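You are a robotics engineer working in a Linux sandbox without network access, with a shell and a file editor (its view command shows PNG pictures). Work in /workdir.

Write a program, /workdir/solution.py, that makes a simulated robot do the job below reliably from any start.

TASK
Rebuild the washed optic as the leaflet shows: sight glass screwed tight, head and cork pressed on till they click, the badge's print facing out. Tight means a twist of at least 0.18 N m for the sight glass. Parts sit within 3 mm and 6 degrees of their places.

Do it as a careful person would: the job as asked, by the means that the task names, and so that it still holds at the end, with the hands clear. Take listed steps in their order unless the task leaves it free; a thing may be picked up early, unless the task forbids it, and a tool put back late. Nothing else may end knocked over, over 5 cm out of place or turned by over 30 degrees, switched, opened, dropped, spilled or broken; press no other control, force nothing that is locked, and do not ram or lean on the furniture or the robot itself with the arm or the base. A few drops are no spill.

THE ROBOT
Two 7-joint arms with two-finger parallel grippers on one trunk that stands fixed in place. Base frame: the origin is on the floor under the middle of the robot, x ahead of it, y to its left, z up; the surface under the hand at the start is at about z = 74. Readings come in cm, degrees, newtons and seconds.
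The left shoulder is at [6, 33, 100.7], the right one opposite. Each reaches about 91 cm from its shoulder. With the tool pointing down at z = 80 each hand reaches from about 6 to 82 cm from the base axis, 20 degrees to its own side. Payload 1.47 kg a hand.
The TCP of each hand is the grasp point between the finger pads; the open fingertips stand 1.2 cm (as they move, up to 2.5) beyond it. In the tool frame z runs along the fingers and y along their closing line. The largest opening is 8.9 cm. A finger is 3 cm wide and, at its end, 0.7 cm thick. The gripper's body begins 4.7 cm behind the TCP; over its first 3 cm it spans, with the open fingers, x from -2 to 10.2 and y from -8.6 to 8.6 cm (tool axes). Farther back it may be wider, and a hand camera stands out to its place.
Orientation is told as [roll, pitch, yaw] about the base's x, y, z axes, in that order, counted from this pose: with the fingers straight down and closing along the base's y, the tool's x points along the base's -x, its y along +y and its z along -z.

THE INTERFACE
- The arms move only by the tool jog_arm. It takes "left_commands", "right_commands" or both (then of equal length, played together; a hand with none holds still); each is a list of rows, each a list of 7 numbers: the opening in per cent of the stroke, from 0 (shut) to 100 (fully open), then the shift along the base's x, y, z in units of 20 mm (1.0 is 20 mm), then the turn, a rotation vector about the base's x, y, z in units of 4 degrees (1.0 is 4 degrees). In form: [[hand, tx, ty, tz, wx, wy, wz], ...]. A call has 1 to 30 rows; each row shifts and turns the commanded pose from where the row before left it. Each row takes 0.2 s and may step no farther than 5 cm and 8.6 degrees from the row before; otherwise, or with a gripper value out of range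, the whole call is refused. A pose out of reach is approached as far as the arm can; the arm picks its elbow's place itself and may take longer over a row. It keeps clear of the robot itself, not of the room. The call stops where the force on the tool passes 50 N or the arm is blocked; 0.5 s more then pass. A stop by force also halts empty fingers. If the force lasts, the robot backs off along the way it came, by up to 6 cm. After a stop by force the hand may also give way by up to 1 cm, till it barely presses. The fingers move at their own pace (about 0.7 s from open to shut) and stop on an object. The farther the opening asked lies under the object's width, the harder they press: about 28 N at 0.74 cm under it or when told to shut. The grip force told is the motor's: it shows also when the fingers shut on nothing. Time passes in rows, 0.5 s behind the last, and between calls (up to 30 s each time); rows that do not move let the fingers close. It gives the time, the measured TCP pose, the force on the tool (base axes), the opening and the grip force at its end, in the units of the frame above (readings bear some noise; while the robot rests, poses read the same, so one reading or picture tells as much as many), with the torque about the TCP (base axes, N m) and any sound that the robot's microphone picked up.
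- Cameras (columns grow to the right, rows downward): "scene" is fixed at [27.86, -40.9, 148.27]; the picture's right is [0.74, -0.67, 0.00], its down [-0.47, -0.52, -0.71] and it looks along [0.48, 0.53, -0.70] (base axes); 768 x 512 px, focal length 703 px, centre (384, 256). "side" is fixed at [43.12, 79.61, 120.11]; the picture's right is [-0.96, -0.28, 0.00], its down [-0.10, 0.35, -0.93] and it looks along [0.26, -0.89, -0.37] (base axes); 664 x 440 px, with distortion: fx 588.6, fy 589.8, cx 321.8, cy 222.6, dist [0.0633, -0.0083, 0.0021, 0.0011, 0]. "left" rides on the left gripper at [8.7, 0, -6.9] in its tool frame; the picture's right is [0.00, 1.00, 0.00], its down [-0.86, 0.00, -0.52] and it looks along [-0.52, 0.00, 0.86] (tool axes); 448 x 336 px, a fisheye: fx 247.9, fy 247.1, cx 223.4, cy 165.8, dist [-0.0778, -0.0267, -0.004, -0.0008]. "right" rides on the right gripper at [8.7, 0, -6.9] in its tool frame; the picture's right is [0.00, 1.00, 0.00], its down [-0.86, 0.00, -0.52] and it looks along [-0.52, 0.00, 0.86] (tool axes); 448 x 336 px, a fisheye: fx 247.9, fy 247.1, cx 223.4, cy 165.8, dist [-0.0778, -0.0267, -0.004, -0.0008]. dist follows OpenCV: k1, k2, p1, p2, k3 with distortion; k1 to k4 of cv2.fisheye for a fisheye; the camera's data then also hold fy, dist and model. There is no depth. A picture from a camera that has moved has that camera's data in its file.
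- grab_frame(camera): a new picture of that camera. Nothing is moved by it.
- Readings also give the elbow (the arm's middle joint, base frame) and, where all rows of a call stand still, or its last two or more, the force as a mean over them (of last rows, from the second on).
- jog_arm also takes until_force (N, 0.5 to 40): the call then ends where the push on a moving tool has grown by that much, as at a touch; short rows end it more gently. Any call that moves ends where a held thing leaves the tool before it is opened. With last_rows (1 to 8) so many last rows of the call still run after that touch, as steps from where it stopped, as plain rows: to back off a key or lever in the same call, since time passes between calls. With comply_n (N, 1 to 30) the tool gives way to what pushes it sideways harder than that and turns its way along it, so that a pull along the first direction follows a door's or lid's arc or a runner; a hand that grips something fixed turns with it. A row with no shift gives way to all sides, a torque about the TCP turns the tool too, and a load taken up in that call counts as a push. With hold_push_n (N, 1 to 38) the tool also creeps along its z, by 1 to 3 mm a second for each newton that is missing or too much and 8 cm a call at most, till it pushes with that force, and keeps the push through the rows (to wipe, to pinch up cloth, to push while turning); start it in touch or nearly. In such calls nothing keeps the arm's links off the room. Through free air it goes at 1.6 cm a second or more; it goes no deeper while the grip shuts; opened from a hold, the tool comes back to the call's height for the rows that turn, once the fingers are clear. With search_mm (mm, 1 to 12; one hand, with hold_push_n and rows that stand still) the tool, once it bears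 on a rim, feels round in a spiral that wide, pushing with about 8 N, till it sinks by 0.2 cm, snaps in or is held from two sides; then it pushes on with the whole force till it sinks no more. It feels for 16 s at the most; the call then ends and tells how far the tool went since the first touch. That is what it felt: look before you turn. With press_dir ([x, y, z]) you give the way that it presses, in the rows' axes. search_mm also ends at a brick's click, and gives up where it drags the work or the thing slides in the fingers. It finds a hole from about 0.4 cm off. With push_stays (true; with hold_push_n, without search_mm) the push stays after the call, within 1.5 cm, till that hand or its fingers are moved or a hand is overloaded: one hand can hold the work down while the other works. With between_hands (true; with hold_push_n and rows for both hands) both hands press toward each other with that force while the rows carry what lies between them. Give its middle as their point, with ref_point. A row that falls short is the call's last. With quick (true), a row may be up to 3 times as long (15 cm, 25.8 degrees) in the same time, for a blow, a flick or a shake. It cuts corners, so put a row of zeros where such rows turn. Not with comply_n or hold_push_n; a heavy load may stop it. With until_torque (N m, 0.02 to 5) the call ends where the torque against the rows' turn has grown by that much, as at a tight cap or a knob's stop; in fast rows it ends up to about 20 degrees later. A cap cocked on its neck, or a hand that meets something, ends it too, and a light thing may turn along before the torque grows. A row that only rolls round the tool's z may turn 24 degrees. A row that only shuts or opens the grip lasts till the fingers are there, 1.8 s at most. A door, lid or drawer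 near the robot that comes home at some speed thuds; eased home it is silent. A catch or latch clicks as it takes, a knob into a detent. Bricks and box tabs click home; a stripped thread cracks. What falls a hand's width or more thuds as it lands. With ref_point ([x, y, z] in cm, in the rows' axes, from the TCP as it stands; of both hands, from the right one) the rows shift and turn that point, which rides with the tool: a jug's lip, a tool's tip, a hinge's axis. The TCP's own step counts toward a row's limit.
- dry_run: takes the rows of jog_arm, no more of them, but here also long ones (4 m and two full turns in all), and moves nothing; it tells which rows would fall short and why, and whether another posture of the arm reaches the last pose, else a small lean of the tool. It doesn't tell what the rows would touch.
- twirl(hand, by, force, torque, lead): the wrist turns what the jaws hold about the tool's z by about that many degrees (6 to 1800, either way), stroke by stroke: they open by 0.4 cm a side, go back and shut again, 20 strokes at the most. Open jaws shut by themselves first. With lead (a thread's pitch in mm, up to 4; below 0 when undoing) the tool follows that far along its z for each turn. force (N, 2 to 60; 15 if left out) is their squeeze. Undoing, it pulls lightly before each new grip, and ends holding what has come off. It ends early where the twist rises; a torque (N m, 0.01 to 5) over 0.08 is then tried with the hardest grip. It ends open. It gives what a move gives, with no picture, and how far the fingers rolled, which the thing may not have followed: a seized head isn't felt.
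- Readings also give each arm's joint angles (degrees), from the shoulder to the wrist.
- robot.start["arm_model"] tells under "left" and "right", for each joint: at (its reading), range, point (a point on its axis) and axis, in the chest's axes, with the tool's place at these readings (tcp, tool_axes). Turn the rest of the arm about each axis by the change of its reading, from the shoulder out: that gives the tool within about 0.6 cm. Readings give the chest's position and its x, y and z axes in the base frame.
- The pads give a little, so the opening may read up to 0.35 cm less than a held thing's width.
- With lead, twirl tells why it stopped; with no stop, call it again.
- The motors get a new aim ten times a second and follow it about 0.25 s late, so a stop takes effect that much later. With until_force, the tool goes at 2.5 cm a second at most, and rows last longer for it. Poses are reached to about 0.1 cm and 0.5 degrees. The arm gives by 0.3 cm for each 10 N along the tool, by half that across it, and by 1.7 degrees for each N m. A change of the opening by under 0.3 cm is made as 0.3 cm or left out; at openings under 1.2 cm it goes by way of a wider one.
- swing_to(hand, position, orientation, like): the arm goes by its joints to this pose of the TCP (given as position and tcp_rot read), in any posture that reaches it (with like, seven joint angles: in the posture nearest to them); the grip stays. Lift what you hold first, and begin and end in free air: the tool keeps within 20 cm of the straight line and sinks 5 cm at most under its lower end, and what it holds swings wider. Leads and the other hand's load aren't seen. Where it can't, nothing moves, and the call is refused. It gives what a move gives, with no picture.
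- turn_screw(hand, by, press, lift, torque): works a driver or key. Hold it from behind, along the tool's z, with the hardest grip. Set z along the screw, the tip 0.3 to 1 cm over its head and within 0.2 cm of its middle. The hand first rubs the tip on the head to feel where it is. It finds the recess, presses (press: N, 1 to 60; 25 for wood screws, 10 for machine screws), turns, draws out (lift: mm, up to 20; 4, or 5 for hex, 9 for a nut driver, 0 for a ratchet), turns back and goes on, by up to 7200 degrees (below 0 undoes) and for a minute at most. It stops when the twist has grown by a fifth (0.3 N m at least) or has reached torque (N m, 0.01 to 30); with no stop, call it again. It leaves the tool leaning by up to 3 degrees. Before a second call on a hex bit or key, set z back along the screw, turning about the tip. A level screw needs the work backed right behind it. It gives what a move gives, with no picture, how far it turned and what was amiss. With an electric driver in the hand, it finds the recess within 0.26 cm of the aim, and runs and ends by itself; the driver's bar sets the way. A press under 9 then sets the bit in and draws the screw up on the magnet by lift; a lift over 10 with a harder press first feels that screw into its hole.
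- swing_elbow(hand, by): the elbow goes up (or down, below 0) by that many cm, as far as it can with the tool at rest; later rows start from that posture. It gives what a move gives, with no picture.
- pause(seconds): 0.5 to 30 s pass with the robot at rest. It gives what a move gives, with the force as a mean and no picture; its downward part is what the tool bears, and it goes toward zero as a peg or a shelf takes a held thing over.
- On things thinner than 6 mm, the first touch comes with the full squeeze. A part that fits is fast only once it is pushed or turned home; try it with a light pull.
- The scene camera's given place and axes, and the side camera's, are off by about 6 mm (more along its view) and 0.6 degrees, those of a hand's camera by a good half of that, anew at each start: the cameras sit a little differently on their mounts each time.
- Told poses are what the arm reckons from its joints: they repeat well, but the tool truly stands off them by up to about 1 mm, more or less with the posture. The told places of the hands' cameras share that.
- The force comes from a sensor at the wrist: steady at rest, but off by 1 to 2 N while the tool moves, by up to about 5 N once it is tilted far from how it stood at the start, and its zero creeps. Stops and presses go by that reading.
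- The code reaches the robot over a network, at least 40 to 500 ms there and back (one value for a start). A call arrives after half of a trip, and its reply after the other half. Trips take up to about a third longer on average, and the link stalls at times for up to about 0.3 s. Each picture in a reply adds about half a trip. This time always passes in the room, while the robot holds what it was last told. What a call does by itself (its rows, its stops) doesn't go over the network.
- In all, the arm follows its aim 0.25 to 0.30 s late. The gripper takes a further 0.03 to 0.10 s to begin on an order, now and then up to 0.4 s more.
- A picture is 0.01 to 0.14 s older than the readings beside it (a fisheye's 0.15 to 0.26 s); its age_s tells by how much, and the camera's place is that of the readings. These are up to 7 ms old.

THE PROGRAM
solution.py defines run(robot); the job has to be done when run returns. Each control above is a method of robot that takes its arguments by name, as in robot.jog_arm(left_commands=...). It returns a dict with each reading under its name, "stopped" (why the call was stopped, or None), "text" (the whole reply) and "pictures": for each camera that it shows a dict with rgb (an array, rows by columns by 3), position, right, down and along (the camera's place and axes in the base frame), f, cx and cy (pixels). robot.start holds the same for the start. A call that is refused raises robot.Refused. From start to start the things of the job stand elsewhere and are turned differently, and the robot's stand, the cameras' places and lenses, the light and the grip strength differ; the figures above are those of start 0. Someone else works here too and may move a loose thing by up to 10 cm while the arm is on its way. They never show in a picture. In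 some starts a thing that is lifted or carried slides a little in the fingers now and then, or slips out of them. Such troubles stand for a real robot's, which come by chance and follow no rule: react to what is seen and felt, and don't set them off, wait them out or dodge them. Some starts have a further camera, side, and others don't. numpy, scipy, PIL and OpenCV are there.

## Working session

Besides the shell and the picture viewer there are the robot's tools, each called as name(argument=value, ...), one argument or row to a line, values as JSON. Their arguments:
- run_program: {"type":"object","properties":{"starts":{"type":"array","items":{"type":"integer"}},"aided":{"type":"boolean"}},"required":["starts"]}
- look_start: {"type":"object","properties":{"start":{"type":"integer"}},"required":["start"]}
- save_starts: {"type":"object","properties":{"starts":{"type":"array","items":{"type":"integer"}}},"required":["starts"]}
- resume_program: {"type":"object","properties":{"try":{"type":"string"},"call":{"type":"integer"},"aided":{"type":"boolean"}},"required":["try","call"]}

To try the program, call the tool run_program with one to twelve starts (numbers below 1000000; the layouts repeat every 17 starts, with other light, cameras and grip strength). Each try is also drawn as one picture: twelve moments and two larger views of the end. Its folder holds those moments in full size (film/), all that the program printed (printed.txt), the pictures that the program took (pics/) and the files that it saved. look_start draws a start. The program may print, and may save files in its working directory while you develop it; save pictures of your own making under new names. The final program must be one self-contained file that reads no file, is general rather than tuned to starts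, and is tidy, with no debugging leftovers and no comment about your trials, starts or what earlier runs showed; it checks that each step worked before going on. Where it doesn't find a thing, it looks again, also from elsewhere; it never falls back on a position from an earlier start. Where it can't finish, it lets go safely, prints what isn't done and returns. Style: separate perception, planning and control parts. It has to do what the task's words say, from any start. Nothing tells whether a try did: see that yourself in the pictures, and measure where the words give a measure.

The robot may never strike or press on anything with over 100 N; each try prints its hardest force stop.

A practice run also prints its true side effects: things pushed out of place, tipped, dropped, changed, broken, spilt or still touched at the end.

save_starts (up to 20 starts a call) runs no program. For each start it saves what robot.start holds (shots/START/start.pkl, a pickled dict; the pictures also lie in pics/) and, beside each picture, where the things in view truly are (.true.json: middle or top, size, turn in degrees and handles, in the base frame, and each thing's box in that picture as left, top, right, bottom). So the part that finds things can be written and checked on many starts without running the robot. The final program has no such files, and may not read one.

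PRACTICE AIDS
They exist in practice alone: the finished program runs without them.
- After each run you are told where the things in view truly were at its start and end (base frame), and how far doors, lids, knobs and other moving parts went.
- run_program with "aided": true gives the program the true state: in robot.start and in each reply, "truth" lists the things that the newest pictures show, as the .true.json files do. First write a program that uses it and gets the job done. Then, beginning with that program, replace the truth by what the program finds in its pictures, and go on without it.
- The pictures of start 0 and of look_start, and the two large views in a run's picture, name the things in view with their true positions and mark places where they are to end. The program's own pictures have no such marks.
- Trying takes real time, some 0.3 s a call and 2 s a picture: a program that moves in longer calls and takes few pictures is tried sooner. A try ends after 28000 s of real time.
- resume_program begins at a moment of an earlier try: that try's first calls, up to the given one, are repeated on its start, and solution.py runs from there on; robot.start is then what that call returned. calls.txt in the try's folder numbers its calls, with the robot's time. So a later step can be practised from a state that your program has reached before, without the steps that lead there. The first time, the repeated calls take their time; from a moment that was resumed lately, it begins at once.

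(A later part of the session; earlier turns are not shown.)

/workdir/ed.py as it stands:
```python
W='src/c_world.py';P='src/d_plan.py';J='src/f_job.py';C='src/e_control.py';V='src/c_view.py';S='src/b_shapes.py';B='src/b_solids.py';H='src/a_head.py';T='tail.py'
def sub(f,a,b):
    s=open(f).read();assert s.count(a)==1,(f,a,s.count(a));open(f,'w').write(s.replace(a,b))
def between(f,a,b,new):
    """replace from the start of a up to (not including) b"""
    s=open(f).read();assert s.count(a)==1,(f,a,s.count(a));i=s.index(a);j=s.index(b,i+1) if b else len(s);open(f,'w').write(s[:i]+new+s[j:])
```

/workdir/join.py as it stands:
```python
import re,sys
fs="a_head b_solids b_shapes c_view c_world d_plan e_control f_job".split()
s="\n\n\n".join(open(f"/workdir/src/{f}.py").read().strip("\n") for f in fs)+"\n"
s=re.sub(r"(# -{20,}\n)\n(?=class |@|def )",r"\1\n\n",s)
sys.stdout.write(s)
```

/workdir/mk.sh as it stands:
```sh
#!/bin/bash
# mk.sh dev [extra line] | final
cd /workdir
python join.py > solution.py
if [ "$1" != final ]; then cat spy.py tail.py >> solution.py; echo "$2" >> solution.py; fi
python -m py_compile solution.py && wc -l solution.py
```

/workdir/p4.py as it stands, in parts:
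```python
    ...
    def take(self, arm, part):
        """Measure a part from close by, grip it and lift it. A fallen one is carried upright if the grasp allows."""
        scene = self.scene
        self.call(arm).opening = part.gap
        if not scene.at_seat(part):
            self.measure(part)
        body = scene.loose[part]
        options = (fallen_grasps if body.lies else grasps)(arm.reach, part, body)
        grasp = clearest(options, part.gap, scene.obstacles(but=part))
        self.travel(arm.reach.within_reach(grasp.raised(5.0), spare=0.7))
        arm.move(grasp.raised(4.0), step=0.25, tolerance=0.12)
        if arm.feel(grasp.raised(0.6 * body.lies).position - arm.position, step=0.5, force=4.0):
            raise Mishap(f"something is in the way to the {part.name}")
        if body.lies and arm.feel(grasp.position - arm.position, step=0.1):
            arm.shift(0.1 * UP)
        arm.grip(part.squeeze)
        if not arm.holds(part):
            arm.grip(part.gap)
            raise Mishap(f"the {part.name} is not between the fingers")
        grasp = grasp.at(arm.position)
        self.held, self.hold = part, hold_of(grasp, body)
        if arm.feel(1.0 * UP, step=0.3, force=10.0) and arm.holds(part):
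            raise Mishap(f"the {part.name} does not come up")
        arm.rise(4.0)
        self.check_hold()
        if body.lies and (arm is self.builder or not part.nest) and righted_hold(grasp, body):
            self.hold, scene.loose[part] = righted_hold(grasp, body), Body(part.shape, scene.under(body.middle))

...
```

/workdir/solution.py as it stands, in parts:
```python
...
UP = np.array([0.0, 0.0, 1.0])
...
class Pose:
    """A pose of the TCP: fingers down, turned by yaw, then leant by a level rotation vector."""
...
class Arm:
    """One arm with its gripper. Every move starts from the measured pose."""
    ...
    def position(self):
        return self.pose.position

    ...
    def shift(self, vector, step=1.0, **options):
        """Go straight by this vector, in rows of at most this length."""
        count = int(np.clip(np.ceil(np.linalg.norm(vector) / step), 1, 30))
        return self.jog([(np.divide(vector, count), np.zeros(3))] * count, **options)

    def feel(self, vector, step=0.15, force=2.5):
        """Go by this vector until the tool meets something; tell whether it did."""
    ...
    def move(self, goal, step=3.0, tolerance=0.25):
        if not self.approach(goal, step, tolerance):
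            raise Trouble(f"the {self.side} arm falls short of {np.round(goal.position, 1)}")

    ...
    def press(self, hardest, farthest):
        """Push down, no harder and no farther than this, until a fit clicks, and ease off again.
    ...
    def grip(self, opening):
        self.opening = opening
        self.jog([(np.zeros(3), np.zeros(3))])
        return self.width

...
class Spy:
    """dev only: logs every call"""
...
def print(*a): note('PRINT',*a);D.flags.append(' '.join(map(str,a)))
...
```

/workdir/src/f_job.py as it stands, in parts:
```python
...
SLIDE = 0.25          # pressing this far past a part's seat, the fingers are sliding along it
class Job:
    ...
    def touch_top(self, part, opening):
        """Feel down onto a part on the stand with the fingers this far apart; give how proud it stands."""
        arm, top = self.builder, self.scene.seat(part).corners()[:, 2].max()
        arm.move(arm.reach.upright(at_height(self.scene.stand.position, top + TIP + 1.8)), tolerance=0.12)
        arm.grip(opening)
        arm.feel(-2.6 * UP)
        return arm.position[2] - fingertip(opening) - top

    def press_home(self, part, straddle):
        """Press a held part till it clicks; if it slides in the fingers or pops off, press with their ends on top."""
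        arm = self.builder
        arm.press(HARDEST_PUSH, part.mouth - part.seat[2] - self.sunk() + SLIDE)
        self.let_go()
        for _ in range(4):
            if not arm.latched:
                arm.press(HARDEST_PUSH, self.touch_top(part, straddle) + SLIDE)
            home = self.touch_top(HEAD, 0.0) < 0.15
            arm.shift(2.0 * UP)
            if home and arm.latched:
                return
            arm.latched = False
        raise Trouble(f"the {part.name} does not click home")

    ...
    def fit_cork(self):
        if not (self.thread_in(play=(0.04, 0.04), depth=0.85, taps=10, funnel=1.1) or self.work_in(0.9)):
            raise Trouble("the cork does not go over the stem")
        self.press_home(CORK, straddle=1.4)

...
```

```bash
cd /workdir && awk '/press False 90.73/{c=1} c{print; if(++n>46) exit}' runs/064_start76/calls.log | cut -c1-230; grep -h "top " runs/064_start*/log.txt | tr '\n' ';'
```

```text
#   press False 90.73
261 511s r jog_ 1r g3.60 d[0.0,0.0,0.0] t[0.0,0.0,0.0]  -> [56.51,-11.97,90.72] [-0.1,0.1,0.1] F[-0.5,-0.1,0.6] w3.59 g0.1 
262 513s r jog_ 4r g3.60 d[0.0,0.0,4.0] t[0.0,0.0,0.0]  -> [56.48,-11.95,94.72] [-0.1,0.1,0.1] F[-0.5,0.0,0.5] w3.59 g0.1 
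263 514s r jog_ 1r g3.60 d[0.03,-0.03,-0.87] t[0.0,0.0,0.0]  -> [56.51,-12.03,93.89] [-0.1,0.1,0.1] F[-0.4,0.3,0.4] w3.59 g0.1 
264 515s r jog_ 1r g1.40 d[0.0,0.0,0.0] t[0.0,0.0,0.0]  -> [56.51,-12.01,93.87] [-0.1,0.1,0.1] F[-0.4,0.2,0.4] w1.41 g0.1 
265 518s r jog_ 18r g1.40 d[0.0,0.0,-2.6] t[0.0,0.0,0.0] {'until_force': 2.5} -> [56.54,-12.0,92.26] [-0.1,0.1,0.1] F[-0.9,-0.1,1.1] w1.44 g0.0 ['stopped in row 14 (rig']
#   top cork 0.15
266 520s r jog_ 4r g1.40 d[-0.07,-0.03,-0.4] t[0.0,0.0,0.0]  -> [56.5,-12.02,92.24] [0.1,-0.2,0.1] F[0.4,0.4,5.8] w1.44 g0.4 
267 521s r jog_ 4r g1.40 d[-0.02,-0.01,-0.4] t[-0.2,0.3,0.0]  -> [56.57,-11.99,92.23] [-0.1,-0.1,0.1] F[-1.9,-0.5,11.6] w1.44 g0.1 
268 523s r jog_ 4r g1.40 d[-0.09,-0.04,-0.4] t[-0.0,0.2,0.0]  -> [56.61,-11.98,92.2] [0.0,0.0,0.1] F[-1.1,-0.8,16.9] w1.44 g0.6 
269 524s r jog_ 4r g1.40 d[-0.07,-0.05,-0.4] t[-0.1,0.1,0.0]  -> [56.6,-11.98,92.19] [0.0,-0.2,0.1] F[-2.2,-0.5,20.8] w1.48 g1.4 
270 526s r jog_ 4r g1.40 d[-0.11,-0.05,-0.4] t[-0.1,0.3,0.0]  -> [56.62,-11.96,92.22] [0.0,-0.4,0.1] F[-2.5,-0.3,26.6] w1.0 g0.0 
271 528s r jog_ 4r g1.40 d[-0.13,-0.04,-0.4] t[-0.1,0.5,0.0]  -> [56.62,-11.94,92.21] [-0.1,-0.3,0.0] F[-1.9,-1.4,32.3] w1.0 g0.7 
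272 529s r jog_ 4r g1.40 d[-0.12,-0.08,-0.4] t[-0.0,0.4,0.0]  -> [56.63,-11.97,92.2] [0.1,-0.2,0.0] F[-1.2,-0.7,37.4] w1.04 g0.6 
273 531s r jog_ 4r g1.40 d[-0.11,-0.07,-0.4] t[-0.2,0.3,0.0]  -> [56.63,-11.97,92.2] [0.0,-0.2,0.1] F[-0.4,-0.2,40.8] w1.04 g0.6 
274 532s r jog_ 4r g1.40 d[0.17,0.07,0.6] t[-0.1,0.3,0.0]  -> [56.65,-11.96,92.2] [-0.2,0.3,0.1] F[0.7,0.2,34.5] w1.04 g0.0 
275 534s r jog_ 4r g1.40 d[0.21,0.09,0.6] t[0.1,-0.2,0.0]  -> [56.69,-11.94,92.21] [-0.5,0.8,0.1] F[-0.4,-0.5,27.0] w1.0 g0.2 
276 535s r jog_ 4r g1.40 d[0.19,0.07,0.6] t[0.4,-0.7,0.0]  -> [56.69,-11.97,92.22] [-0.1,0.8,0.1] F[-0.9,-0.1,19.6] w0.96 g0.0 
277 537s r jog_ 4r g1.40 d[0.18,0.08,0.6] t[0.0,-0.7,0.0]  -> [56.67,-11.96,92.23] [-0.1,0.3,0.2] F[-2.6,-1.0,12.8] w0.96 g0.1 
278 538s r jog_ 4r g1.40 d[0.12,0.04,0.6] t[0.0,-0.2,0.0]  -> [56.68,-11.97,92.24] [-0.2,0.6,0.2] F[-0.4,0.8,4.2] w0.96 g0.0 
279 540s r jog_ 4r g1.40 d[0.06,0.05,0.19] t[0.1,-0.5,0.0]  -> [56.73,-11.98,92.25] [-0.4,0.4,0.2] F[-0.5,-0.3,1.1] w1.37 g0.1 
#   press False 92.25
280 541s r jog_ 1r g1.40 d[-0.22,0.0,1.87] t[0.4,-0.4,-0.2]  -> [56.47,-11.96,94.06] [0.2,0.0,-0.3] F[-0.6,0.0,-0.1] w1.37 g0.0 
281 542s r jog_ 1r g0.00 d[0.0,0.0,0.0] t[0.0,0.0,0.0]  -> [56.52,-12.02,94.15] [0.2,-0.1,-0.3] F[-0.4,0.0,0.3] w0.0 g22.7 
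282 546s r jog_ 18r g0.00 d[0.0,0.0,-2.6] t[0.0,0.0,0.0] {'until_force': 2.5} -> [56.49,-12.0,92.34] [0.2,-0.1,-0.3] F[-0.4,-0.2,1.2] w0.0 g22.7 ['stopped in row 15 (rig']
#   top head 0.0
283 547s r jog_ 2r g0.00 d[0.0,0.0,2.0] t[0.0,0.0,0.0]  -> [56.45,-12.01,94.32] [0.2,-0.1,-0.3] F[-0.3,0.1,0.2] w0.0 g22.6 
284 548s r jog_ 1r g0.00 d[0.06,0.03,-0.47] t[0.0,0.0,0.0]  -> [56.59,-11.92,93.83] [0.2,-0.1,-0.3] F[-0.4,-0.1,0.6] w0.0 g22.7 
285 549s r jog_ 1r g1.40 d[0.0,0.0,0.0] t[0.0,0.0,0.0]  -> [56.58,-11.93,93.83] [0.2,-0.1,-0.3] F[-0.4,0.1,0.7] w1.41 g0.1 
286 553s r jog_ 18r g1.40 d[0.0,0.0,-2.6] t[0.0,0.0,0.0] {'until_force': 2.5} -> [56.58,-11.93,92.24] [0.2,-0.1,-0.3] F[-0.4,0.0,0.6] w1.41 g0.1 ['stopped in row 14 (rig']
#   top cork 0.13
287 554s r jog_ 4r g1.40 d[-0.07,-0.03,-0.4] t[0.0,0.0,0.0]  -> [56.53,-11.95,92.23] [0.3,-0.4,-0.3] F[0.1,0.1,5.8] w1.41 g0.0 
288 556s r jog_ 4r g1.40 d[-0.05,-0.02,-0.4] t[-0.1,0.3,0.0]  -> [56.58,-11.92,92.21] [0.1,-0.3,-0.3] F[-1.8,-0.4,11.5] w1.41 g0.7 
289 557s r jog_ 4r g1.40 d[-0.11,-0.04,-0.4] t[0.1,0.2,0.0]  -> [56.6,-11.92,92.2] [0.1,-0.4,-0.3] F[-2.5,-0.9,17.5] w1.41 g0.4 
290 559s r jog_ 4r g1.40 d[-0.14,-0.06,-0.4] t[0.1,0.3,0.0]  -> [56.57,-11.94,92.19] [0.3,-0.5,-0.3] F[-0.4,-0.4,20.0] w1.44 g0.8 
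291 560s r jog_ 4r g1.40 d[-0.09,-0.05,-0.4] t[-0.1,0.4,0.0]  -> [56.58,-11.94,92.21] [0.6,-0.3,-0.4] F[-1.3,-1.7,25.5] w1.44 g2.0 
292 562s r jog_ 4r g1.40 d[-0.12,-0.1,-0.4] t[-0.4,0.2,0.0]  -> [56.58,-11.97,92.02] [0.4,-0.2,-0.5] F[-0.4,-1.0,29.7] w1.85 g5.2 ['heard: snap']
293 564s r jog_ 4r g1.40 d[0.15,0.04,0.6] t[-0.2,0.1,0.0]  -> [56.61,-11.98,92.1] [0.1,0.1,-0.1] F[-1.3,-1.1,23.3] w1.11 g2.3 
294 565s r jog_ 4r g1.40 d[0.11,0.03,0.6] t[0.1,-0.2,0.0]  -> [56.62,-11.98,92.1] [0.0,0.3,-0.1] F[1.0,0.8,14.9] w1.11 g2.1 
295 567s r jog_ 4r g1.40 d[0.19,0.09,0.6] t[0.2,-0.4,0.0]  -> [56.62,-11.99,92.11] [0.2,0.5,-0.2] F[1.2,-0.2,7.5] w1.11 g2.3 
296 568s r jog_ 4r g1.40 d[0.16,0.04,0.41] t[-0.0,-0.6,0.0]  -> [56.61,-11.97,92.11] [-0.1,0.2,-0.1] F[0.7,2.1,2.5] w1.11 g1.0 
#   press True 92.11
297 570s r jog_ 1r g1.40 d[-0.1,-0.01,2.01] t[0.0,0.0,0.0]  -> [56.53,-12.04,94.04] [-0.2,0.5,-0.2] F[-0.2,0.1,0.9] w1.41 g0.1 ['stopped in row 1 (right hand): the held thing left the tool; the commanded pose is now the measured o
# PRINT Once more: a part has left the fingers.
298 571s r jog_ 4r g1.40 d[0.0,0.0,4.0] t[0.0,0.0,0.0]  -> [56.51,-12.02,98.1] [-0.1,0.4,-0.1] F[-0.4,-0.1,0.5] w1.41 g0.0 
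299 572s r jog_ 2r g3.60 d[0.0,0.0,-3.78] t[0.0,0.0,0.0]  -> [56.49,-12.02,94.21] [-0.2,0.5,-0.1] F[-0.5,0.1,0.6] w3.59 g0.1 
300 576s r jog_ 13r g3.60 d[-5.54,8.64,0.11] t[-0.2,-0.7,-89.9]  -> [50.95,-3.43,94.39] [0.1,0.0,-90.3] F[0.0,0.3,0.3] w3.59 g0.0 
506   top glass 0.02;613   top head 0.47;633   top head -0.01;743   top cork 0.16;769   top head 0.0;392   top glass -0.01;510   top head 0.64;533   top head -0.02;663   top cork 0.12;685   top head -0.02;419   top glass 0.01;478   top head 0.62;506   top head -0.03;611   top cork 0.13;633   top head -0.02;386   top glass -0.02;441   top head 0.6;463   top head 0.0;518   top cork 0.15;546   top head 0.0;553   top cork 0.13;
```

```bash
cd /workdir && cat > x_press.py <<'E'

def run(robot):
    robot = Spy(robot)
    arm = Arm(robot, "right")
    C = np.array([56.5, -12.0, 0])
    def at(z, dy=0.0):
        arm.move(Pose(C + [0, dy, z]), tolerance=0.12)
    for straddle, dy in TRIALS:
        arm.grip(3.6); at(93.9, dy); arm.grip(straddle)
        arm.feel(-2.6 * UP); z0 = arm.position.copy()
        log = []
        j = arm.jog
        def jog(*a, **k):
            r = j(*a, **k); log.append((arm.force[2], arm.position[2], arm.width, arm.grip_force)); return r
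        arm.jog = jog; arm.latched = False
        arm.press(38, 0.4); arm.jog = j
        m = max(log)
        print(straddle, dy, z0[1:], arm.latched, *map(float, m))
        arm.grip(3.6)
        if arm.latched:
            at(90.0); arm.grip(1.0)
            for _ in range(8):
                arm.shift(0.4 * UP, step=0.1)
                if not arm.latched or arm.position[2] > 90.6: break
            print('  pull', not arm.latched, arm.position[2], arm.force[2])
            if arm.latched: return
            arm.press(4, 1.0); arm.grip(3.6)
E
./mk.sh dev 'TRIALS=[(s,d) for d in (0,0.07,-0.07) for s in (1.3,1.4,1.55,1.7)]'; cat x_press.py >> solution.py
```

```text
1922 solution.py
```

resume_program(
  try="064_start76",
  call=262,
  aided=true,
)

```text
start 76: the program crashed; ended at 535 s after 14 calls; force stops 0; side effects: measure head is still touched; picture: runs/065_start76/film.png
truly, at the start (base frame, cm): sealing ring middle [58.7, 6.8, 77.1], turned 79.0 degrees; valve spindle middle [64.5, 0.0, 78.3], turned 90.0 degrees; coil spring middle [58.7, 0.0, 77.7], turned 90.0 degrees; measure badge middle [64.5, 5.6, 76.2], turned -90.0 degrees; sight glass middle [67.8, -5.4, 76.1], turned 64.0 degrees; optic head middle [68.1, -15.6, 76.2], turned 18.0 degrees; cork sleeve middle [51.0, -3.4, 75.2], turned 94.0 degrees; thumb nut middle [57.0, 35.0, 91.2], turned -90.0 degrees; tasting glass middle [53.0, -40.5, 77.5], turned 90.0 degrees; top cover middle [57.0, 40.0, 90.5], turned -90.0 degrees; tasting glass middle [61.8, -40.5, 77.5], turned 90.0 degrees; thumb nut middle [57.0, 45.0, 91.2], turned -90.0 degrees; steel barrel middle [57.0, 40.0, 83.7], turned -90.0 degrees; piston middle [57.0, 40.0, 87.6], turned -90.0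 degrees
truly, at the end (base frame, cm): sealing ring middle [56.6, -11.9, 81.8], turned 171.0 degrees; valve spindle middle [56.5, -12.0, 82.1], turned 90.0 degrees; coil spring middle [56.5, -11.9, 83.5], turned 90.0 degrees; measure badge middle [64.5, 5.6, 76.2], turned -90.0 degrees; sight glass middle [56.5, -12.0, 84.1], turned 98.0 degrees; optic head middle [56.5, -12.0, 87.7], turned 107.0 degrees; cork sleeve middle [56.5, -12.0, 88.4], turned 137.0 degrees; leaflet middle [84.4, -7.4, 87.3], turned -90.0 degrees; tasting glass middle [53.0, -40.5, 77.5], turned 90.0 degrees; tasting glass middle [61.8, -40.5, 77.5], turned 90.0 degrees; tasting glass middle [70.6, -40.5, 77.5], turned 90.0 degrees; thumb nut middle [57.0, 45.0, 91.2], turned -90.0 degrees; top cover middle [57.0, 40.0, 90.5], turned -90.0 degrees; thumb nut middle [57.0, 35.0, 91.2], turned -90.0 degrees; scrap tray middle [71.5, 21.0, 75.3], turned -90.0 degrees; steel barrel middle [57.0, 40.0, 83.7], turned -90.0 degrees
Traceback (most recent call last):
  File "solution.py", line 1938, in run
    arm.press(38, 0.4); arm.jog = j
    ~~~~~~~~~^^^^^^^^^
  File "solution.py", line 1878, in w
    if after:after(r,*a,**k)
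             ~~~~~^^^^^^^^^^
  File "solution.py", line 1906, in <lambda>
    wrap(Arm,'press',lambda r,a,h,f:(note('  press',a.latched,a.position[2]),D.flags.append(f'{D.tag} {a.latched} {a.position[2]:.2f}')))
                                     ~~~~^^^^^^^^^^^^^^^^^^^^^^^^^^^^^^^^^^^
  File "solution.py", line 1852, in note
    D.rob.note(*a);D.log.write(f'{D.rob.t:.0f} '+' '.join(map(str,a))+'\n');D.log.flush()
    ^^^^^^^^^^
AttributeError: 'NoneType' object has no attribute 'note'
```

```bash
cd /workdir && ./mk.sh final; cat spy.py >> solution.py; echo 'TRIALS=[(s,d) for d in (0,0.07,-0.07) for s in (1.3,1.4,1.55,1.7)]' >> solution.py; cat x_press.py >> solution.py
```

```text
1823 solution.py
```

resume_program(
  try="064_start76",
  call=262,
  aided=true,
)

```text
start 76: the program ran to its end; ended at 873 s after 248 calls; force stops 0; side effects: none; picture: runs/066_start76/film.png
truly, at the start (base frame, cm): sealing ring middle [58.7, 6.8, 77.1], turned 79.0 degrees; valve spindle middle [64.5, 0.0, 78.3], turned 90.0 degrees; coil spring middle [58.7, 0.0, 77.7], turned 90.0 degrees; measure badge middle [64.5, 5.6, 76.2], turned -90.0 degrees; sight glass middle [67.8, -5.4, 76.1], turned 64.0 degrees; optic head middle [68.1, -15.6, 76.2], turned 18.0 degrees; cork sleeve middle [51.0, -3.4, 75.2], turned 94.0 degrees; thumb nut middle [57.0, 35.0, 91.2], turned -90.0 degrees; tasting glass middle [53.0, -40.5, 77.5], turned 90.0 degrees; top cover middle [57.0, 40.0, 90.5], turned -90.0 degrees; tasting glass middle [61.8, -40.5, 77.5], turned 90.0 degrees; thumb nut middle [57.0, 45.0, 91.2], turned -90.0 degrees; steel barrel middle [57.0, 40.0, 83.7], turned -90.0 degrees; piston middle [57.0, 40.0, 87.6], turned -90.0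 degrees
truly, at the end (base frame, cm): sealing ring middle [56.6, -11.9, 81.8], turned 171.0 degrees; valve spindle middle [56.5, -12.0, 82.1], turned 90.0 degrees; coil spring middle [56.5, -11.9, 83.5], turned 90.0 degrees; measure badge middle [64.5, 5.6, 76.2], turned -90.0 degrees; sight glass middle [56.5, -12.0, 84.1], turned 99.0 degrees; optic head middle [56.4, -12.3, 87.9], turned 110.0 degrees; cork sleeve middle [56.4, -12.4, 88.7], turned 144.0 degrees; leaflet middle [84.4, -7.4, 87.3], turned -90.0 degrees; tasting glass middle [53.0, -40.5, 77.5], turned 90.0 degrees; tasting glass middle [61.8, -40.5, 77.5], turned 90.0 degrees; tasting glass middle [70.6, -40.5, 77.5], turned 90.0 degrees; thumb nut middle [57.0, 45.0, 91.2], turned -90.0 degrees; top cover middle [57.0, 40.0, 90.5], turned -90.0 degrees; thumb nut middle [57.0, 35.0, 91.2], turned -90.0 degrees; scrap tray middle [71.5, 21.0, 75.3], turned -90.0 degrees; steel barrel middle [57.0, 40.0, 83.7], turned -90.0 degrees
1.3 0 [-12.01  92.27] True 30.6 92.12 1.11 3.0
  pull True 91.61 0.0
1.4 0 [-11.97  92.75] True 23.3 92.11 1.44 2.3
  pull True 91.6 0.5
1.55 0 [-11.99  92.69] False 16.4 92.22 1.59 1.2
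1.7 0 [-11.99  92.62] True 16.2 92.15 1.89 3.5
  pull True 91.23 0.3
1.3 0.07 [-11.94  92.86] False 16.6 92.45 1.33 1.0
1.4 0.07 [-11.92  92.48] True 21.3 92.11 1.44 1.9
  pull True 91.56 0.6
1.55 0.07 [-11.94  92.71] False 16.8 92.29 1.59 1.6
1.7 0.07 [-11.85  92.66] True 16.1 92.48 1.78 2.0
  pull True 91.1 0.0
1.3 -0.07 [-12.07  92.71] True 20.6 92.2 1.29 0.8
  pull True 91.67 0.7
1.4 -0.07 [-12.04  92.7 ] True 21.2 92.17 1.41 1.7
  pull True 91.21 1.2
1.55 -0.07 [-12.09  92.73] True 22.3 92.1 1.44 7.9
  pull True 91.61 0.9
1.7 -0.07 [-12.09  92.59] False 16.6 92.17 1.7 2.0
```

```bash
cd /workdir && sed -i 's/^        if arm.latched:$/        if arm.latched:\n            return/; s/print(straddle, dy, z0\[1:\], arm.latched, \*map(float, m))/print(straddle, dy, z0[1:], arm.latched, [tuple(map(float, l)) for l in log[3:log.index(m)+1]])/' x_press.py; cat > xp.sh <<'E'
./mk.sh final >/dev/null; cat spy.py >> solution.py; echo "TRIALS=$1" >> solution.py; cat x_press.py >> solution.py
E
bash xp.sh '[(1.55,0.0)]*3'
```

```text
(no output)
```

resume_program(
  try="064_start76",
  call=262,
  aided=true,
)

```text
start 76: the program ran to its end; ended at 536 s after 15 calls; force stops 0; side effects: none; picture: runs/067_start76/film.png
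truly, at the start (base frame, cm): sealing ring middle [58.7, 6.8, 77.1], turned 79.0 degrees; valve spindle middle [64.5, 0.0, 78.3], turned 90.0 degrees; coil spring middle [58.7, 0.0, 77.7], turned 90.0 degrees; measure badge middle [64.5, 5.6, 76.2], turned -90.0 degrees; sight glass middle [67.8, -5.4, 76.1], turned 64.0 degrees; optic head middle [68.1, -15.6, 76.2], turned 18.0 degrees; cork sleeve middle [51.0, -3.4, 75.2], turned 94.0 degrees; thumb nut middle [57.0, 35.0, 91.2], turned -90.0 degrees; tasting glass middle [53.0, -40.5, 77.5], turned 90.0 degrees; top cover middle [57.0, 40.0, 90.5], turned -90.0 degrees; tasting glass middle [61.8, -40.5, 77.5], turned 90.0 degrees; thumb nut middle [57.0, 45.0, 91.2], turned -90.0 degrees; steel barrel middle [57.0, 40.0, 83.7], turned -90.0 degrees; piston middle [57.0, 40.0, 87.6], turned -90.0 degrees
truly, at the end (base frame, cm): sealing ring middle [56.6, -11.9, 81.8], turned 171.0 degrees; valve spindle middle [56.5, -12.0, 82.1], turned 90.0 degrees; coil spring middle [56.5, -11.9, 83.5], turned 90.0 degrees; measure badge middle [64.5, 5.6, 76.2], turned -90.0 degrees; sight glass middle [56.5, -12.0, 84.1], turned 98.0 degrees; optic head middle [56.5, -12.0, 87.7], turned 107.0 degrees; cork sleeve middle [56.5, -12.0, 88.4], turned 137.0 degrees; leaflet middle [84.4, -7.4, 87.3], turned -90.0 degrees; tasting glass middle [53.0, -40.5, 77.5], turned 90.0 degrees; tasting glass middle [61.8, -40.5, 77.5], turned 90.0 degrees; tasting glass middle [70.6, -40.5, 77.5], turned 90.0 degrees; thumb nut middle [57.0, 45.0, 91.2], turned -90.0 degrees; top cover middle [57.0, 40.0, 90.5], turned -90.0 degrees; thumb nut middle [57.0, 35.0, 91.2], turned -90.0 degrees; scrap tray middle [71.5, 21.0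, 75.3], turned -90.0 degrees; steel barrel middle [57.0, 40.0, 83.7], turned -90.0 degrees
1.55 0.0 [-11.99  92.27] True [(20.6, 92.18, 1.59, 1.8), (25.9, 92.15, 1.59, 3.0), (30.5, 92.1, 1.15, 1.1)]
```

```bash
cd /workdir && bash xp.sh '[(1.55,-0.08)]*3'
```

```text
(no output)
```

resume_program(
  try="064_start76",
  call=262,
  aided=true,
)

```text
start 76: the program ran to its end; ended at 535 s after 13 calls; force stops 0; side effects: none; picture: runs/068_start76/film.png
truly, at the start (base frame, cm): sealing ring middle [58.7, 6.8, 77.1], turned 79.0 degrees; valve spindle middle [64.5, 0.0, 78.3], turned 90.0 degrees; coil spring middle [58.7, 0.0, 77.7], turned 90.0 degrees; measure badge middle [64.5, 5.6, 76.2], turned -90.0 degrees; sight glass middle [67.8, -5.4, 76.1], turned 64.0 degrees; optic head middle [68.1, -15.6, 76.2], turned 18.0 degrees; cork sleeve middle [51.0, -3.4, 75.2], turned 94.0 degrees; thumb nut middle [57.0, 35.0, 91.2], turned -90.0 degrees; tasting glass middle [53.0, -40.5, 77.5], turned 90.0 degrees; top cover middle [57.0, 40.0, 90.5], turned -90.0 degrees; tasting glass middle [61.8, -40.5, 77.5], turned 90.0 degrees; thumb nut middle [57.0, 45.0, 91.2], turned -90.0 degrees; steel barrel middle [57.0, 40.0, 83.7], turned -90.0 degrees; piston middle [57.0, 40.0, 87.6], turned -90.0 degrees
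truly, at the end (base frame, cm): sealing ring middle [56.6, -11.9, 81.8], turned 171.0 degrees; valve spindle middle [56.5, -12.0, 82.1], turned 90.0 degrees; coil spring middle [56.5, -11.9, 83.5], turned 90.0 degrees; measure badge middle [64.5, 5.6, 76.2], turned -90.0 degrees; sight glass middle [56.5, -12.0, 84.1], turned 98.0 degrees; optic head middle [56.5, -12.0, 87.7], turned 107.0 degrees; cork sleeve middle [56.5, -12.0, 88.4], turned 137.0 degrees; leaflet middle [84.4, -7.4, 87.3], turned -90.0 degrees; tasting glass middle [53.0, -40.5, 77.5], turned 90.0 degrees; tasting glass middle [61.8, -40.5, 77.5], turned 90.0 degrees; tasting glass middle [70.6, -40.5, 77.5], turned 90.0 degrees; thumb nut middle [57.0, 45.0, 91.2], turned -90.0 degrees; top cover middle [57.0, 40.0, 90.5], turned -90.0 degrees; thumb nut middle [57.0, 35.0, 91.2], turned -90.0 degrees; scrap tray middle [71.5, 21.0, 75.3], turned -90.0 degrees; steel barrel middle [57.0, 40.0, 83.7], turned -90.0 degrees
1.55 -0.08 [-12.05  92.26] True [(20.7, 92.14, 1.63, 2.5), (25.4, 92.12, 1.18, 3.5)]
```

```bash
cd /workdir && bash xp.sh '[(1.55,0.1)]*3'
```

```text
(no output)
```

resume_program(
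  try="064_start76",
  call=262,
  aided=true,
)

```text
start 76: the program ran to its end; ended at 536 s after 15 calls; force stops 0; side effects: none; picture: runs/069_start76/film.png
truly, at the start (base frame, cm): sealing ring middle [58.7, 6.8, 77.1], turned 79.0 degrees; valve spindle middle [64.5, 0.0, 78.3], turned 90.0 degrees; coil spring middle [58.7, 0.0, 77.7], turned 90.0 degrees; measure badge middle [64.5, 5.6, 76.2], turned -90.0 degrees; sight glass middle [67.8, -5.4, 76.1], turned 64.0 degrees; optic head middle [68.1, -15.6, 76.2], turned 18.0 degrees; cork sleeve middle [51.0, -3.4, 75.2], turned 94.0 degrees; thumb nut middle [57.0, 35.0, 91.2], turned -90.0 degrees; tasting glass middle [53.0, -40.5, 77.5], turned 90.0 degrees; top cover middle [57.0, 40.0, 90.5], turned -90.0 degrees; tasting glass middle [61.8, -40.5, 77.5], turned 90.0 degrees; thumb nut middle [57.0, 45.0, 91.2], turned -90.0 degrees; steel barrel middle [57.0, 40.0, 83.7], turned -90.0 degrees; piston middle [57.0, 40.0, 87.6], turned -90.0 degrees
truly, at the end (base frame, cm): sealing ring middle [56.6, -11.9, 81.8], turned 171.0 degrees; valve spindle middle [56.5, -12.0, 82.1], turned 90.0 degrees; coil spring middle [56.5, -11.9, 83.5], turned 90.0 degrees; measure badge middle [64.5, 5.6, 76.2], turned -90.0 degrees; sight glass middle [56.5, -12.0, 84.1], turned 98.0 degrees; optic head middle [56.5, -12.0, 87.7], turned 107.0 degrees; cork sleeve middle [56.5, -12.0, 88.4], turned 136.0 degrees; leaflet middle [84.4, -7.4, 87.3], turned -90.0 degrees; tasting glass middle [53.0, -40.5, 77.5], turned 90.0 degrees; tasting glass middle [61.8, -40.5, 77.5], turned 90.0 degrees; tasting glass middle [70.6, -40.5, 77.5], turned 90.0 degrees; thumb nut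 middle [57.0, 45.0, 91.2], turned -90.0 degrees; top cover middle [57.0, 40.0, 90.5], turned -90.0 degrees; thumb nut middle [57.0, 35.0, 91.2], turned -90.0 degrees; scrap tray middle [71.5, 21.0, 75.3], turned -90.0 degrees; steel barrel middle [57.0, 40.0, 83.7], turned -90.0 degrees
1.55 0.1 [-11.92  92.26] True [(21.4, 92.17, 1.55, 1.2), (25.7, 92.16, 1.59, 2.1), (30.1, 92.05, 1.59, 2.3)]
```

```bash
cd /workdir && python - <<'E'
from ed import *
sub(J,'''self.touch_top(part, straddle) + SLIDE)
''','''self.touch_top(part, straddle) + SLIDE)
                arm.shift(1.0 * UP, step=0.25)
''')
sub(J,'straddle=1.4','straddle=1.55')
E
sed -n '/def press_home/,/does not click/p' src/f_job.py
```

```text
    def press_home(self, part, straddle):
        """Press a held part till it clicks; if it slides in the fingers or pops off, press with their ends on top."""
        arm = self.builder
        arm.press(HARDEST_PUSH, part.mouth - part.seat[2] - self.sunk() + SLIDE)
        self.let_go()
        for _ in range(4):
            if not arm.latched:
                arm.press(HARDEST_PUSH, self.touch_top(part, straddle) + SLIDE)
                arm.shift(1.0 * UP, step=0.25)
            home = self.touch_top(HEAD, 0.0) < 0.15
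            arm.shift(2.0 * UP)
            if home and arm.latched:
                return
            arm.latched = False
        raise Trouble(f"the {part.name} does not click home")
```

```bash
cd /workdir && python - <<'E'
from ed import *
sub(J,'''                arm.shift(1.0 * UP, step=0.25)
''','''                arm.grip(part.gap)
''')
E
./mk.sh dev
```

```text
1923 solution.py
```

run_program(
  starts=[68,76,78,79,80,81],
  aided=true,
)

```text
start 68: the program ran to its end; ended at 839 s after 409 calls; force stops 0; side effects: none; picture: runs/070_start68/film.png
truly, at the start (base frame, cm): sealing ring middle [63.5, 26.2, 77.2], turned 91.0 degrees; valve spindle middle [69.5, 20.0, 78.3], turned 90.0 degrees; coil spring middle [63.7, 20.0, 77.7], turned 90.0 degrees; measure badge middle [69.5, 25.6, 76.2], turned -90.0 degrees; sight glass middle [65.2, -12.3, 76.1], turned -94.0 degrees; optic head middle [73.6, 8.0, 76.2], turned -17.0 degrees; cork sleeve middle [80.1, 3.7, 75.2], turned 122.0 degrees; tasting glass middle [58.0, -20.5, 77.5], turned 90.0 degrees; tasting glass middle [66.8, -20.5, 77.5], turned 90.0 degrees; thumb nut middle [62.0, 55.0, 91.2], turned -90.0 degrees; tasting glass middle [75.6, -20.5, 77.5], turned 90.0 degrees; red miniature middle [75.5, -29.0, 79.3], turned -90.0 degrees
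truly, at the end (base frame, cm): sealing ring middle [61.6, 8.0, 81.8], turned -14.0 degrees; valve spindle middle [61.5, 8.0, 82.1], turned 85.0 degrees; coil spring middle [61.5, 7.9, 83.5], turned 87.0 degrees; measure badge middle [56.9, 8.0, 81.7], turned -90.0 degrees; sight glass middle [61.5, 8.0, 84.1], turned -14.0 degrees; optic head middle [61.5, 8.0, 87.7], turned -57.0 degrees; cork sleeve middle [61.5, 8.0, 88.4], turned 109.0 degrees; thumb nut middle [62.0, 55.0, 91.2], turned -90.0 degrees; top cover middle [62.0, 60.0, 90.5], turned -90.0 degrees; thumb nut middle [62.0, 65.0, 91.2], turned -90.0 degrees; steel barrel middle [62.0, 60.0, 83.7], turned -90.0 degrees; piston middle [62.0, 60.0, 87.6], turned -90.0 degrees
839s taps {'spindle': 1, 'cork': 1} ['head True 90.23', 'cork False 90.19', 'cork True 92.12', 'The optic is rebuilt.']

start 76: the program ran to its end; ended at 618 s after 329 calls; force stops 0; side effects: none; picture: runs/070_start76/film.png
truly, at the start (base frame, cm): sealing ring middle [58.7, 6.8, 77.1], turned 79.0 degrees; valve spindle middle [64.5, 0.0, 78.3], turned 90.0 degrees; coil spring middle [58.7, 0.0, 77.7], turned 90.0 degrees; measure badge middle [64.5, 5.6, 76.2], turned -90.0 degrees; sight glass middle [67.8, -5.4, 76.1], turned 64.0 degrees; optic head middle [68.1, -15.6, 76.2], turned 18.0 degrees; cork sleeve middle [51.0, -3.4, 75.2], turned 94.0 degrees; thumb nut middle [57.0, 35.0, 91.2], turned -90.0 degrees; tasting glass middle [53.0, -40.5, 77.5], turned 90.0 degrees; top cover middle [57.0, 40.0, 90.5], turned -90.0 degrees; tasting glass middle [61.8, -40.5, 77.5], turned 90.0 degrees; thumb nut middle [57.0, 45.0, 91.2], turned -90.0 degrees; steel barrel middle [57.0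, 40.0, 83.7], turned -90.0 degrees; piston middle [57.0, 40.0, 87.6], turned -90.0 degrees
truly, at the end (base frame, cm): sealing ring middle [56.5, -12.0, 81.8], turned 172.0 degrees; valve spindle middle [56.5, -11.9, 82.1], turned 90.0 degrees; coil spring middle [56.6, -11.9, 83.5], turned 90.0 degrees; measure badge middle [51.9, -11.9, 81.7], turned -90.0 degrees; sight glass middle [56.5, -12.0, 84.1], turned 95.0 degrees; optic head middle [56.5, -12.0, 87.7], turned 107.0 degrees; cork sleeve middle [56.5, -12.0, 88.4], turned 180.0 degrees; thumb nut middle [57.0, 45.0, 91.2], turned -90.0 degrees; top cover middle [57.0, 40.0, 90.5], turned -90.0 degrees; thumb nut middle [57.0, 35.0, 91.2], turned -90.0 degrees; steel barrel middle [57.0, 40.0, 83.7], turned -90.0 degrees; piston middle [57.0, 40.0, 87.6], turned -90.0 degrees; tasting glass middle [53.0, -40.5, 77.5], turned 90.0 degrees; valve cage middle [57.0, 40.0, 78.7], turned -90.0 degrees
618s taps {'spindle': 1, 'cork': 1} ['head True 90.24', 'cork False 90.22', 'cork True 92.09', 'The optic is rebuilt.']

start 78: the program ran to its end; ended at 679 s after 370 calls; force stops 0; side effects: none; picture: runs/070_start78/film.png
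truly, at the start (base frame, cm): sealing ring middle [68.8, 20.9, 77.2], turned 91.0 degrees; valve spindle middle [74.5, 15.0, 78.3], turned 90.0 degrees; coil spring middle [68.7, 15.0, 77.7], turned 90.0 degrees; measure badge middle [74.5, 20.6, 76.2], turned -90.0 degrees; sight glass middle [54.5, 17.5, 76.1], turned -155.0 degrees; optic head middle [69.7, -11.7, 76.2], turned 130.0 degrees; cork sleeve middle [79.1, -10.8, 75.2], turned 118.0 degrees; tasting glass middle [63.0, -25.5, 77.5], turned 90.0 degrees; tasting glass middle [71.8, -25.5, 77.5], turned 90.0 degrees
truly, at the end (base frame, cm): sealing ring middle [66.5, 3.1, 81.8], turned 81.0 degrees; valve spindle middle [66.5, 3.0, 82.1], turned 89.0 degrees; coil spring middle [66.6, 3.1, 83.5], turned 90.0 degrees; measure badge middle [61.9, 3.0, 81.7], turned -90.0 degrees; sight glass middle [66.5, 3.0, 84.1], turned -158.0 degrees; optic head middle [66.5, 3.0, 87.7], turned 129.0 degrees; cork sleeve middle [66.5, 3.0, 88.4], turned 117.0 degrees
679s taps {'badge': 1} ['head True 90.06', 'cork True 90.64', 'The optic is rebuilt.']

start 79: the program ran to its end; ended at 609 s after 335 calls; force stops 0; side effects: none; picture: runs/070_start79/film.png
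truly, at the start (base frame, cm): sealing ring middle [58.7, 20.8, 77.2], turned 90.0 degrees; valve spindle middle [64.5, 15.0, 78.3], turned 90.0 degrees; coil spring middle [58.7, 15.0, 77.7], turned 90.0 degrees; measure badge middle [64.5, 20.6, 76.2], turned -90.0 degrees; sight glass middle [73.6, 0.9, 76.1], turned -109.0 degrees; optic head middle [74.3, 19.9, 76.2], turned -13.0 degrees; cork sleeve middle [53.2, -10.8, 75.2], turned -93.0 degrees; thumb nut middle [57.0, 50.0, 91.2], turned -90.0 degrees; tasting glass middle [53.0, -25.5, 77.5], turned 90.0 degrees; top cover middle [57.0, 55.0, 90.5], turned -90.0 degrees; tasting glass middle [61.8, -25.5, 77.5], turned 90.0 degrees; steel barrel middle [57.0, 55.0, 83.7], turned -90.0 degrees; thumb nut middle [57.0, 60.0, 91.2], turned -90.0 degrees
truly, at the end (base frame, cm): sealing ring middle [56.5, 3.0, 81.8], turned 85.0 degrees; valve spindle middle [56.5, 3.1, 82.1], turned 91.0 degrees; coil spring middle [56.5, 3.0, 83.5], turned 90.0 degrees; measure badge middle [51.9, 3.0, 81.7], turned -90.0 degrees; sight glass middle [56.5, 3.0, 84.1], turned -131.0 degrees; optic head middle [56.4, 3.0, 87.7], turned -12.0 degrees; cork sleeve middle [56.4, 3.0, 88.5], turned -93.0 degrees; thumb nut middle [57.0, 50.0, 91.2], turned -90.0 degrees; thumb nut middle [57.0, 60.0, 91.2], turned -90.0 degrees; top cover middle [57.0, 55.0, 90.5], turned -90.0 degrees; steel barrel middle [57.0, 55.0, 83.7], turned -90.0 degrees; piston middle [57.0, 55.0, 87.6], turned -90.0 degrees; valve cage middle [57.0, 55.0, 78.7], turned -90.0 degrees; flight board middle [56.0, -50.0, 75.1], turned -90.0 degrees
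608s taps {'cork': 2, 'badge': 3} ['SLID valve spindle [-0.02 -0.03  1.38]', 'SLID valve spindle [-0.02  0.04  1.32]', 'head True 90.58', 'cork True 90.63', 'search', 'The optic is rebuilt.']

start 80: the program ran to its end; ended at 1483 s after 863 calls; force stops 0; side effects: none; picture: runs/070_start80/film.png
truly, at the start (base frame, cm): sealing ring middle [63.5, 14.5, 77.1], turned 80.0 degrees; valve spindle middle [69.5, 10.0, 78.3], turned 90.0 degrees; coil spring middle [63.7, 10.0, 77.7], turned 90.0 degrees; measure badge middle [69.5, 15.6, 76.2], turned -90.0 degrees; sight glass middle [54.9, -12.5, 76.1], turned -45.0 degrees; optic head middle [77.3, 10.9, 76.2], turned -114.0 degrees; cork sleeve middle [71.2, 2.1, 75.2], turned 166.0 degrees; thumb nut middle [62.0, 55.0, 91.2], turned -90.0 degrees; tasting glass middle [58.0, -30.5, 77.5], turned 90.0 degrees; top cover middle [62.0, 50.0, 90.5], turned -90.0 degrees; thumb nut middle [62.0, 45.0, 91.2], turned -90.0 degrees; steel barrel middle [62.0, 50.0, 83.7], turned -90.0 degrees; tasting glass middle [66.8, -30.5, 77.5], turned 90.0 degrees; piston middle [62.0, 50.0, 87.6], turned -90.0 degrees; valve cage middle [62.0, 50.0, 78.7], turned -90.0 degrees
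truly, at the end (base frame, cm): sealing ring middle [61.5, -2.0, 81.8], turned -15.0 degrees; valve spindle middle [61.5, -1.9, 82.1], turned 90.0 degrees; coil spring middle [61.5, -1.9, 83.5], turned 90.0 degrees; measure badge middle [69.5, 15.6, 76.2], turned -90.0 degrees; sight glass middle [61.5, -2.0, 84.1], turned -84.0 degrees; optic head middle [61.5, -2.0, 87.7], turned -115.0 degrees; cork sleeve middle [71.2, 2.1, 75.2], turned 166.0 degrees; thumb nut middle [62.0, 55.0, 91.2], turned -90.0 degrees; top cover middle [62.0, 50.0, 90.5], turned -90.0 degrees; thumb nut middle [62.0, 45.0, 91.2], turned -90.0 degrees; steel barrel middle [62.0, 50.0, 83.7], turned -90.0 degrees; piston middle [62.0, 50.0, 87.6], turned -90.0 degrees
1483s taps {'spindle': 2} ['Once more: the head is not in the fingers.', 'head True 90.00', 'Once more: the cork is not where it was.', 'Once more: the cork is not where it was.', 'Once more: the cork is not where it was.', 'Once more: the cork is not where it was.', 'Once more: the cork is not where it was.', 'Once more: the cork is not where it was.', 'Once more: the cork is not where it was.', 'Once more: the cork is not where it was.', 'Once more: the cork is not where it was.', 'Once more: the cork is not where it was.', 'Stopped: the cork could not be fitted. Not fitted: cork, badge.']

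start 81: the program ran to its end; ended at 793 s after 409 calls; force stops 0; side effects: none; picture: runs/070_start81/film.png
truly, at the start (base frame, cm): sealing ring middle [64.3, 20.6, 77.2], turned 83.0 degrees; valve spindle middle [69.5, 15.0, 78.3], turned 90.0 degrees; coil spring middle [63.7, 15.0, 77.7], turned 90.0 degrees; measure badge middle [69.5, 20.6, 76.2], turned -90.0 degrees; sight glass middle [76.4, 7.4, 76.1], turned 106.0 degrees; optic head middle [75.1, -1.6, 76.2], turned 54.0 degrees; cork sleeve middle [70.0, -16.9, 75.2], turned -146.0 degrees; thumb nut middle [62.0, 50.0, 91.2], turned -90.0 degrees; tasting glass middle [58.0, -25.5, 77.5], turned 90.0 degrees; top cover middle [62.0, 55.0, 90.5], turned -90.0 degrees; steel barrel middle [62.0, 55.0, 83.7], turned -90.0 degrees; piston middle [62.0, 55.0, 87.6], turned -90.0 degrees
truly, at the end (base frame, cm): sealing ring middle [61.5, 3.0, 81.8], turned 78.0 degrees; valve spindle middle [61.5, 3.0, 82.1], turned 90.0 degrees; coil spring middle [61.6, 2.9, 83.5], turned 90.0 degrees; measure badge middle [56.9, 3.0, 81.7], turned -90.0 degrees; sight glass middle [61.5, 3.0, 84.1], turned 157.0 degrees; optic head middle [61.5, 3.0, 87.7], turned 180.0 degrees; cork sleeve middle [61.5, 3.0, 88.4], turned -71.0 degrees; thumb nut middle [62.0, 50.0, 91.2], turned -90.0 degrees; thumb nut middle [62.0, 60.0, 91.2], turned -90.0 degrees; top cover middle [62.0, 55.0, 90.5], turned -90.0 degrees; steel barrel middle [62.0, 55.0, 83.7], turned -90.0 degrees; piston middle [62.0, 55.0, 87.6], turned -90.0 degrees
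793s taps {'cork': 1} ['head True 90.06', 'cork True 90.75', 'The optic is rebuilt.']
```

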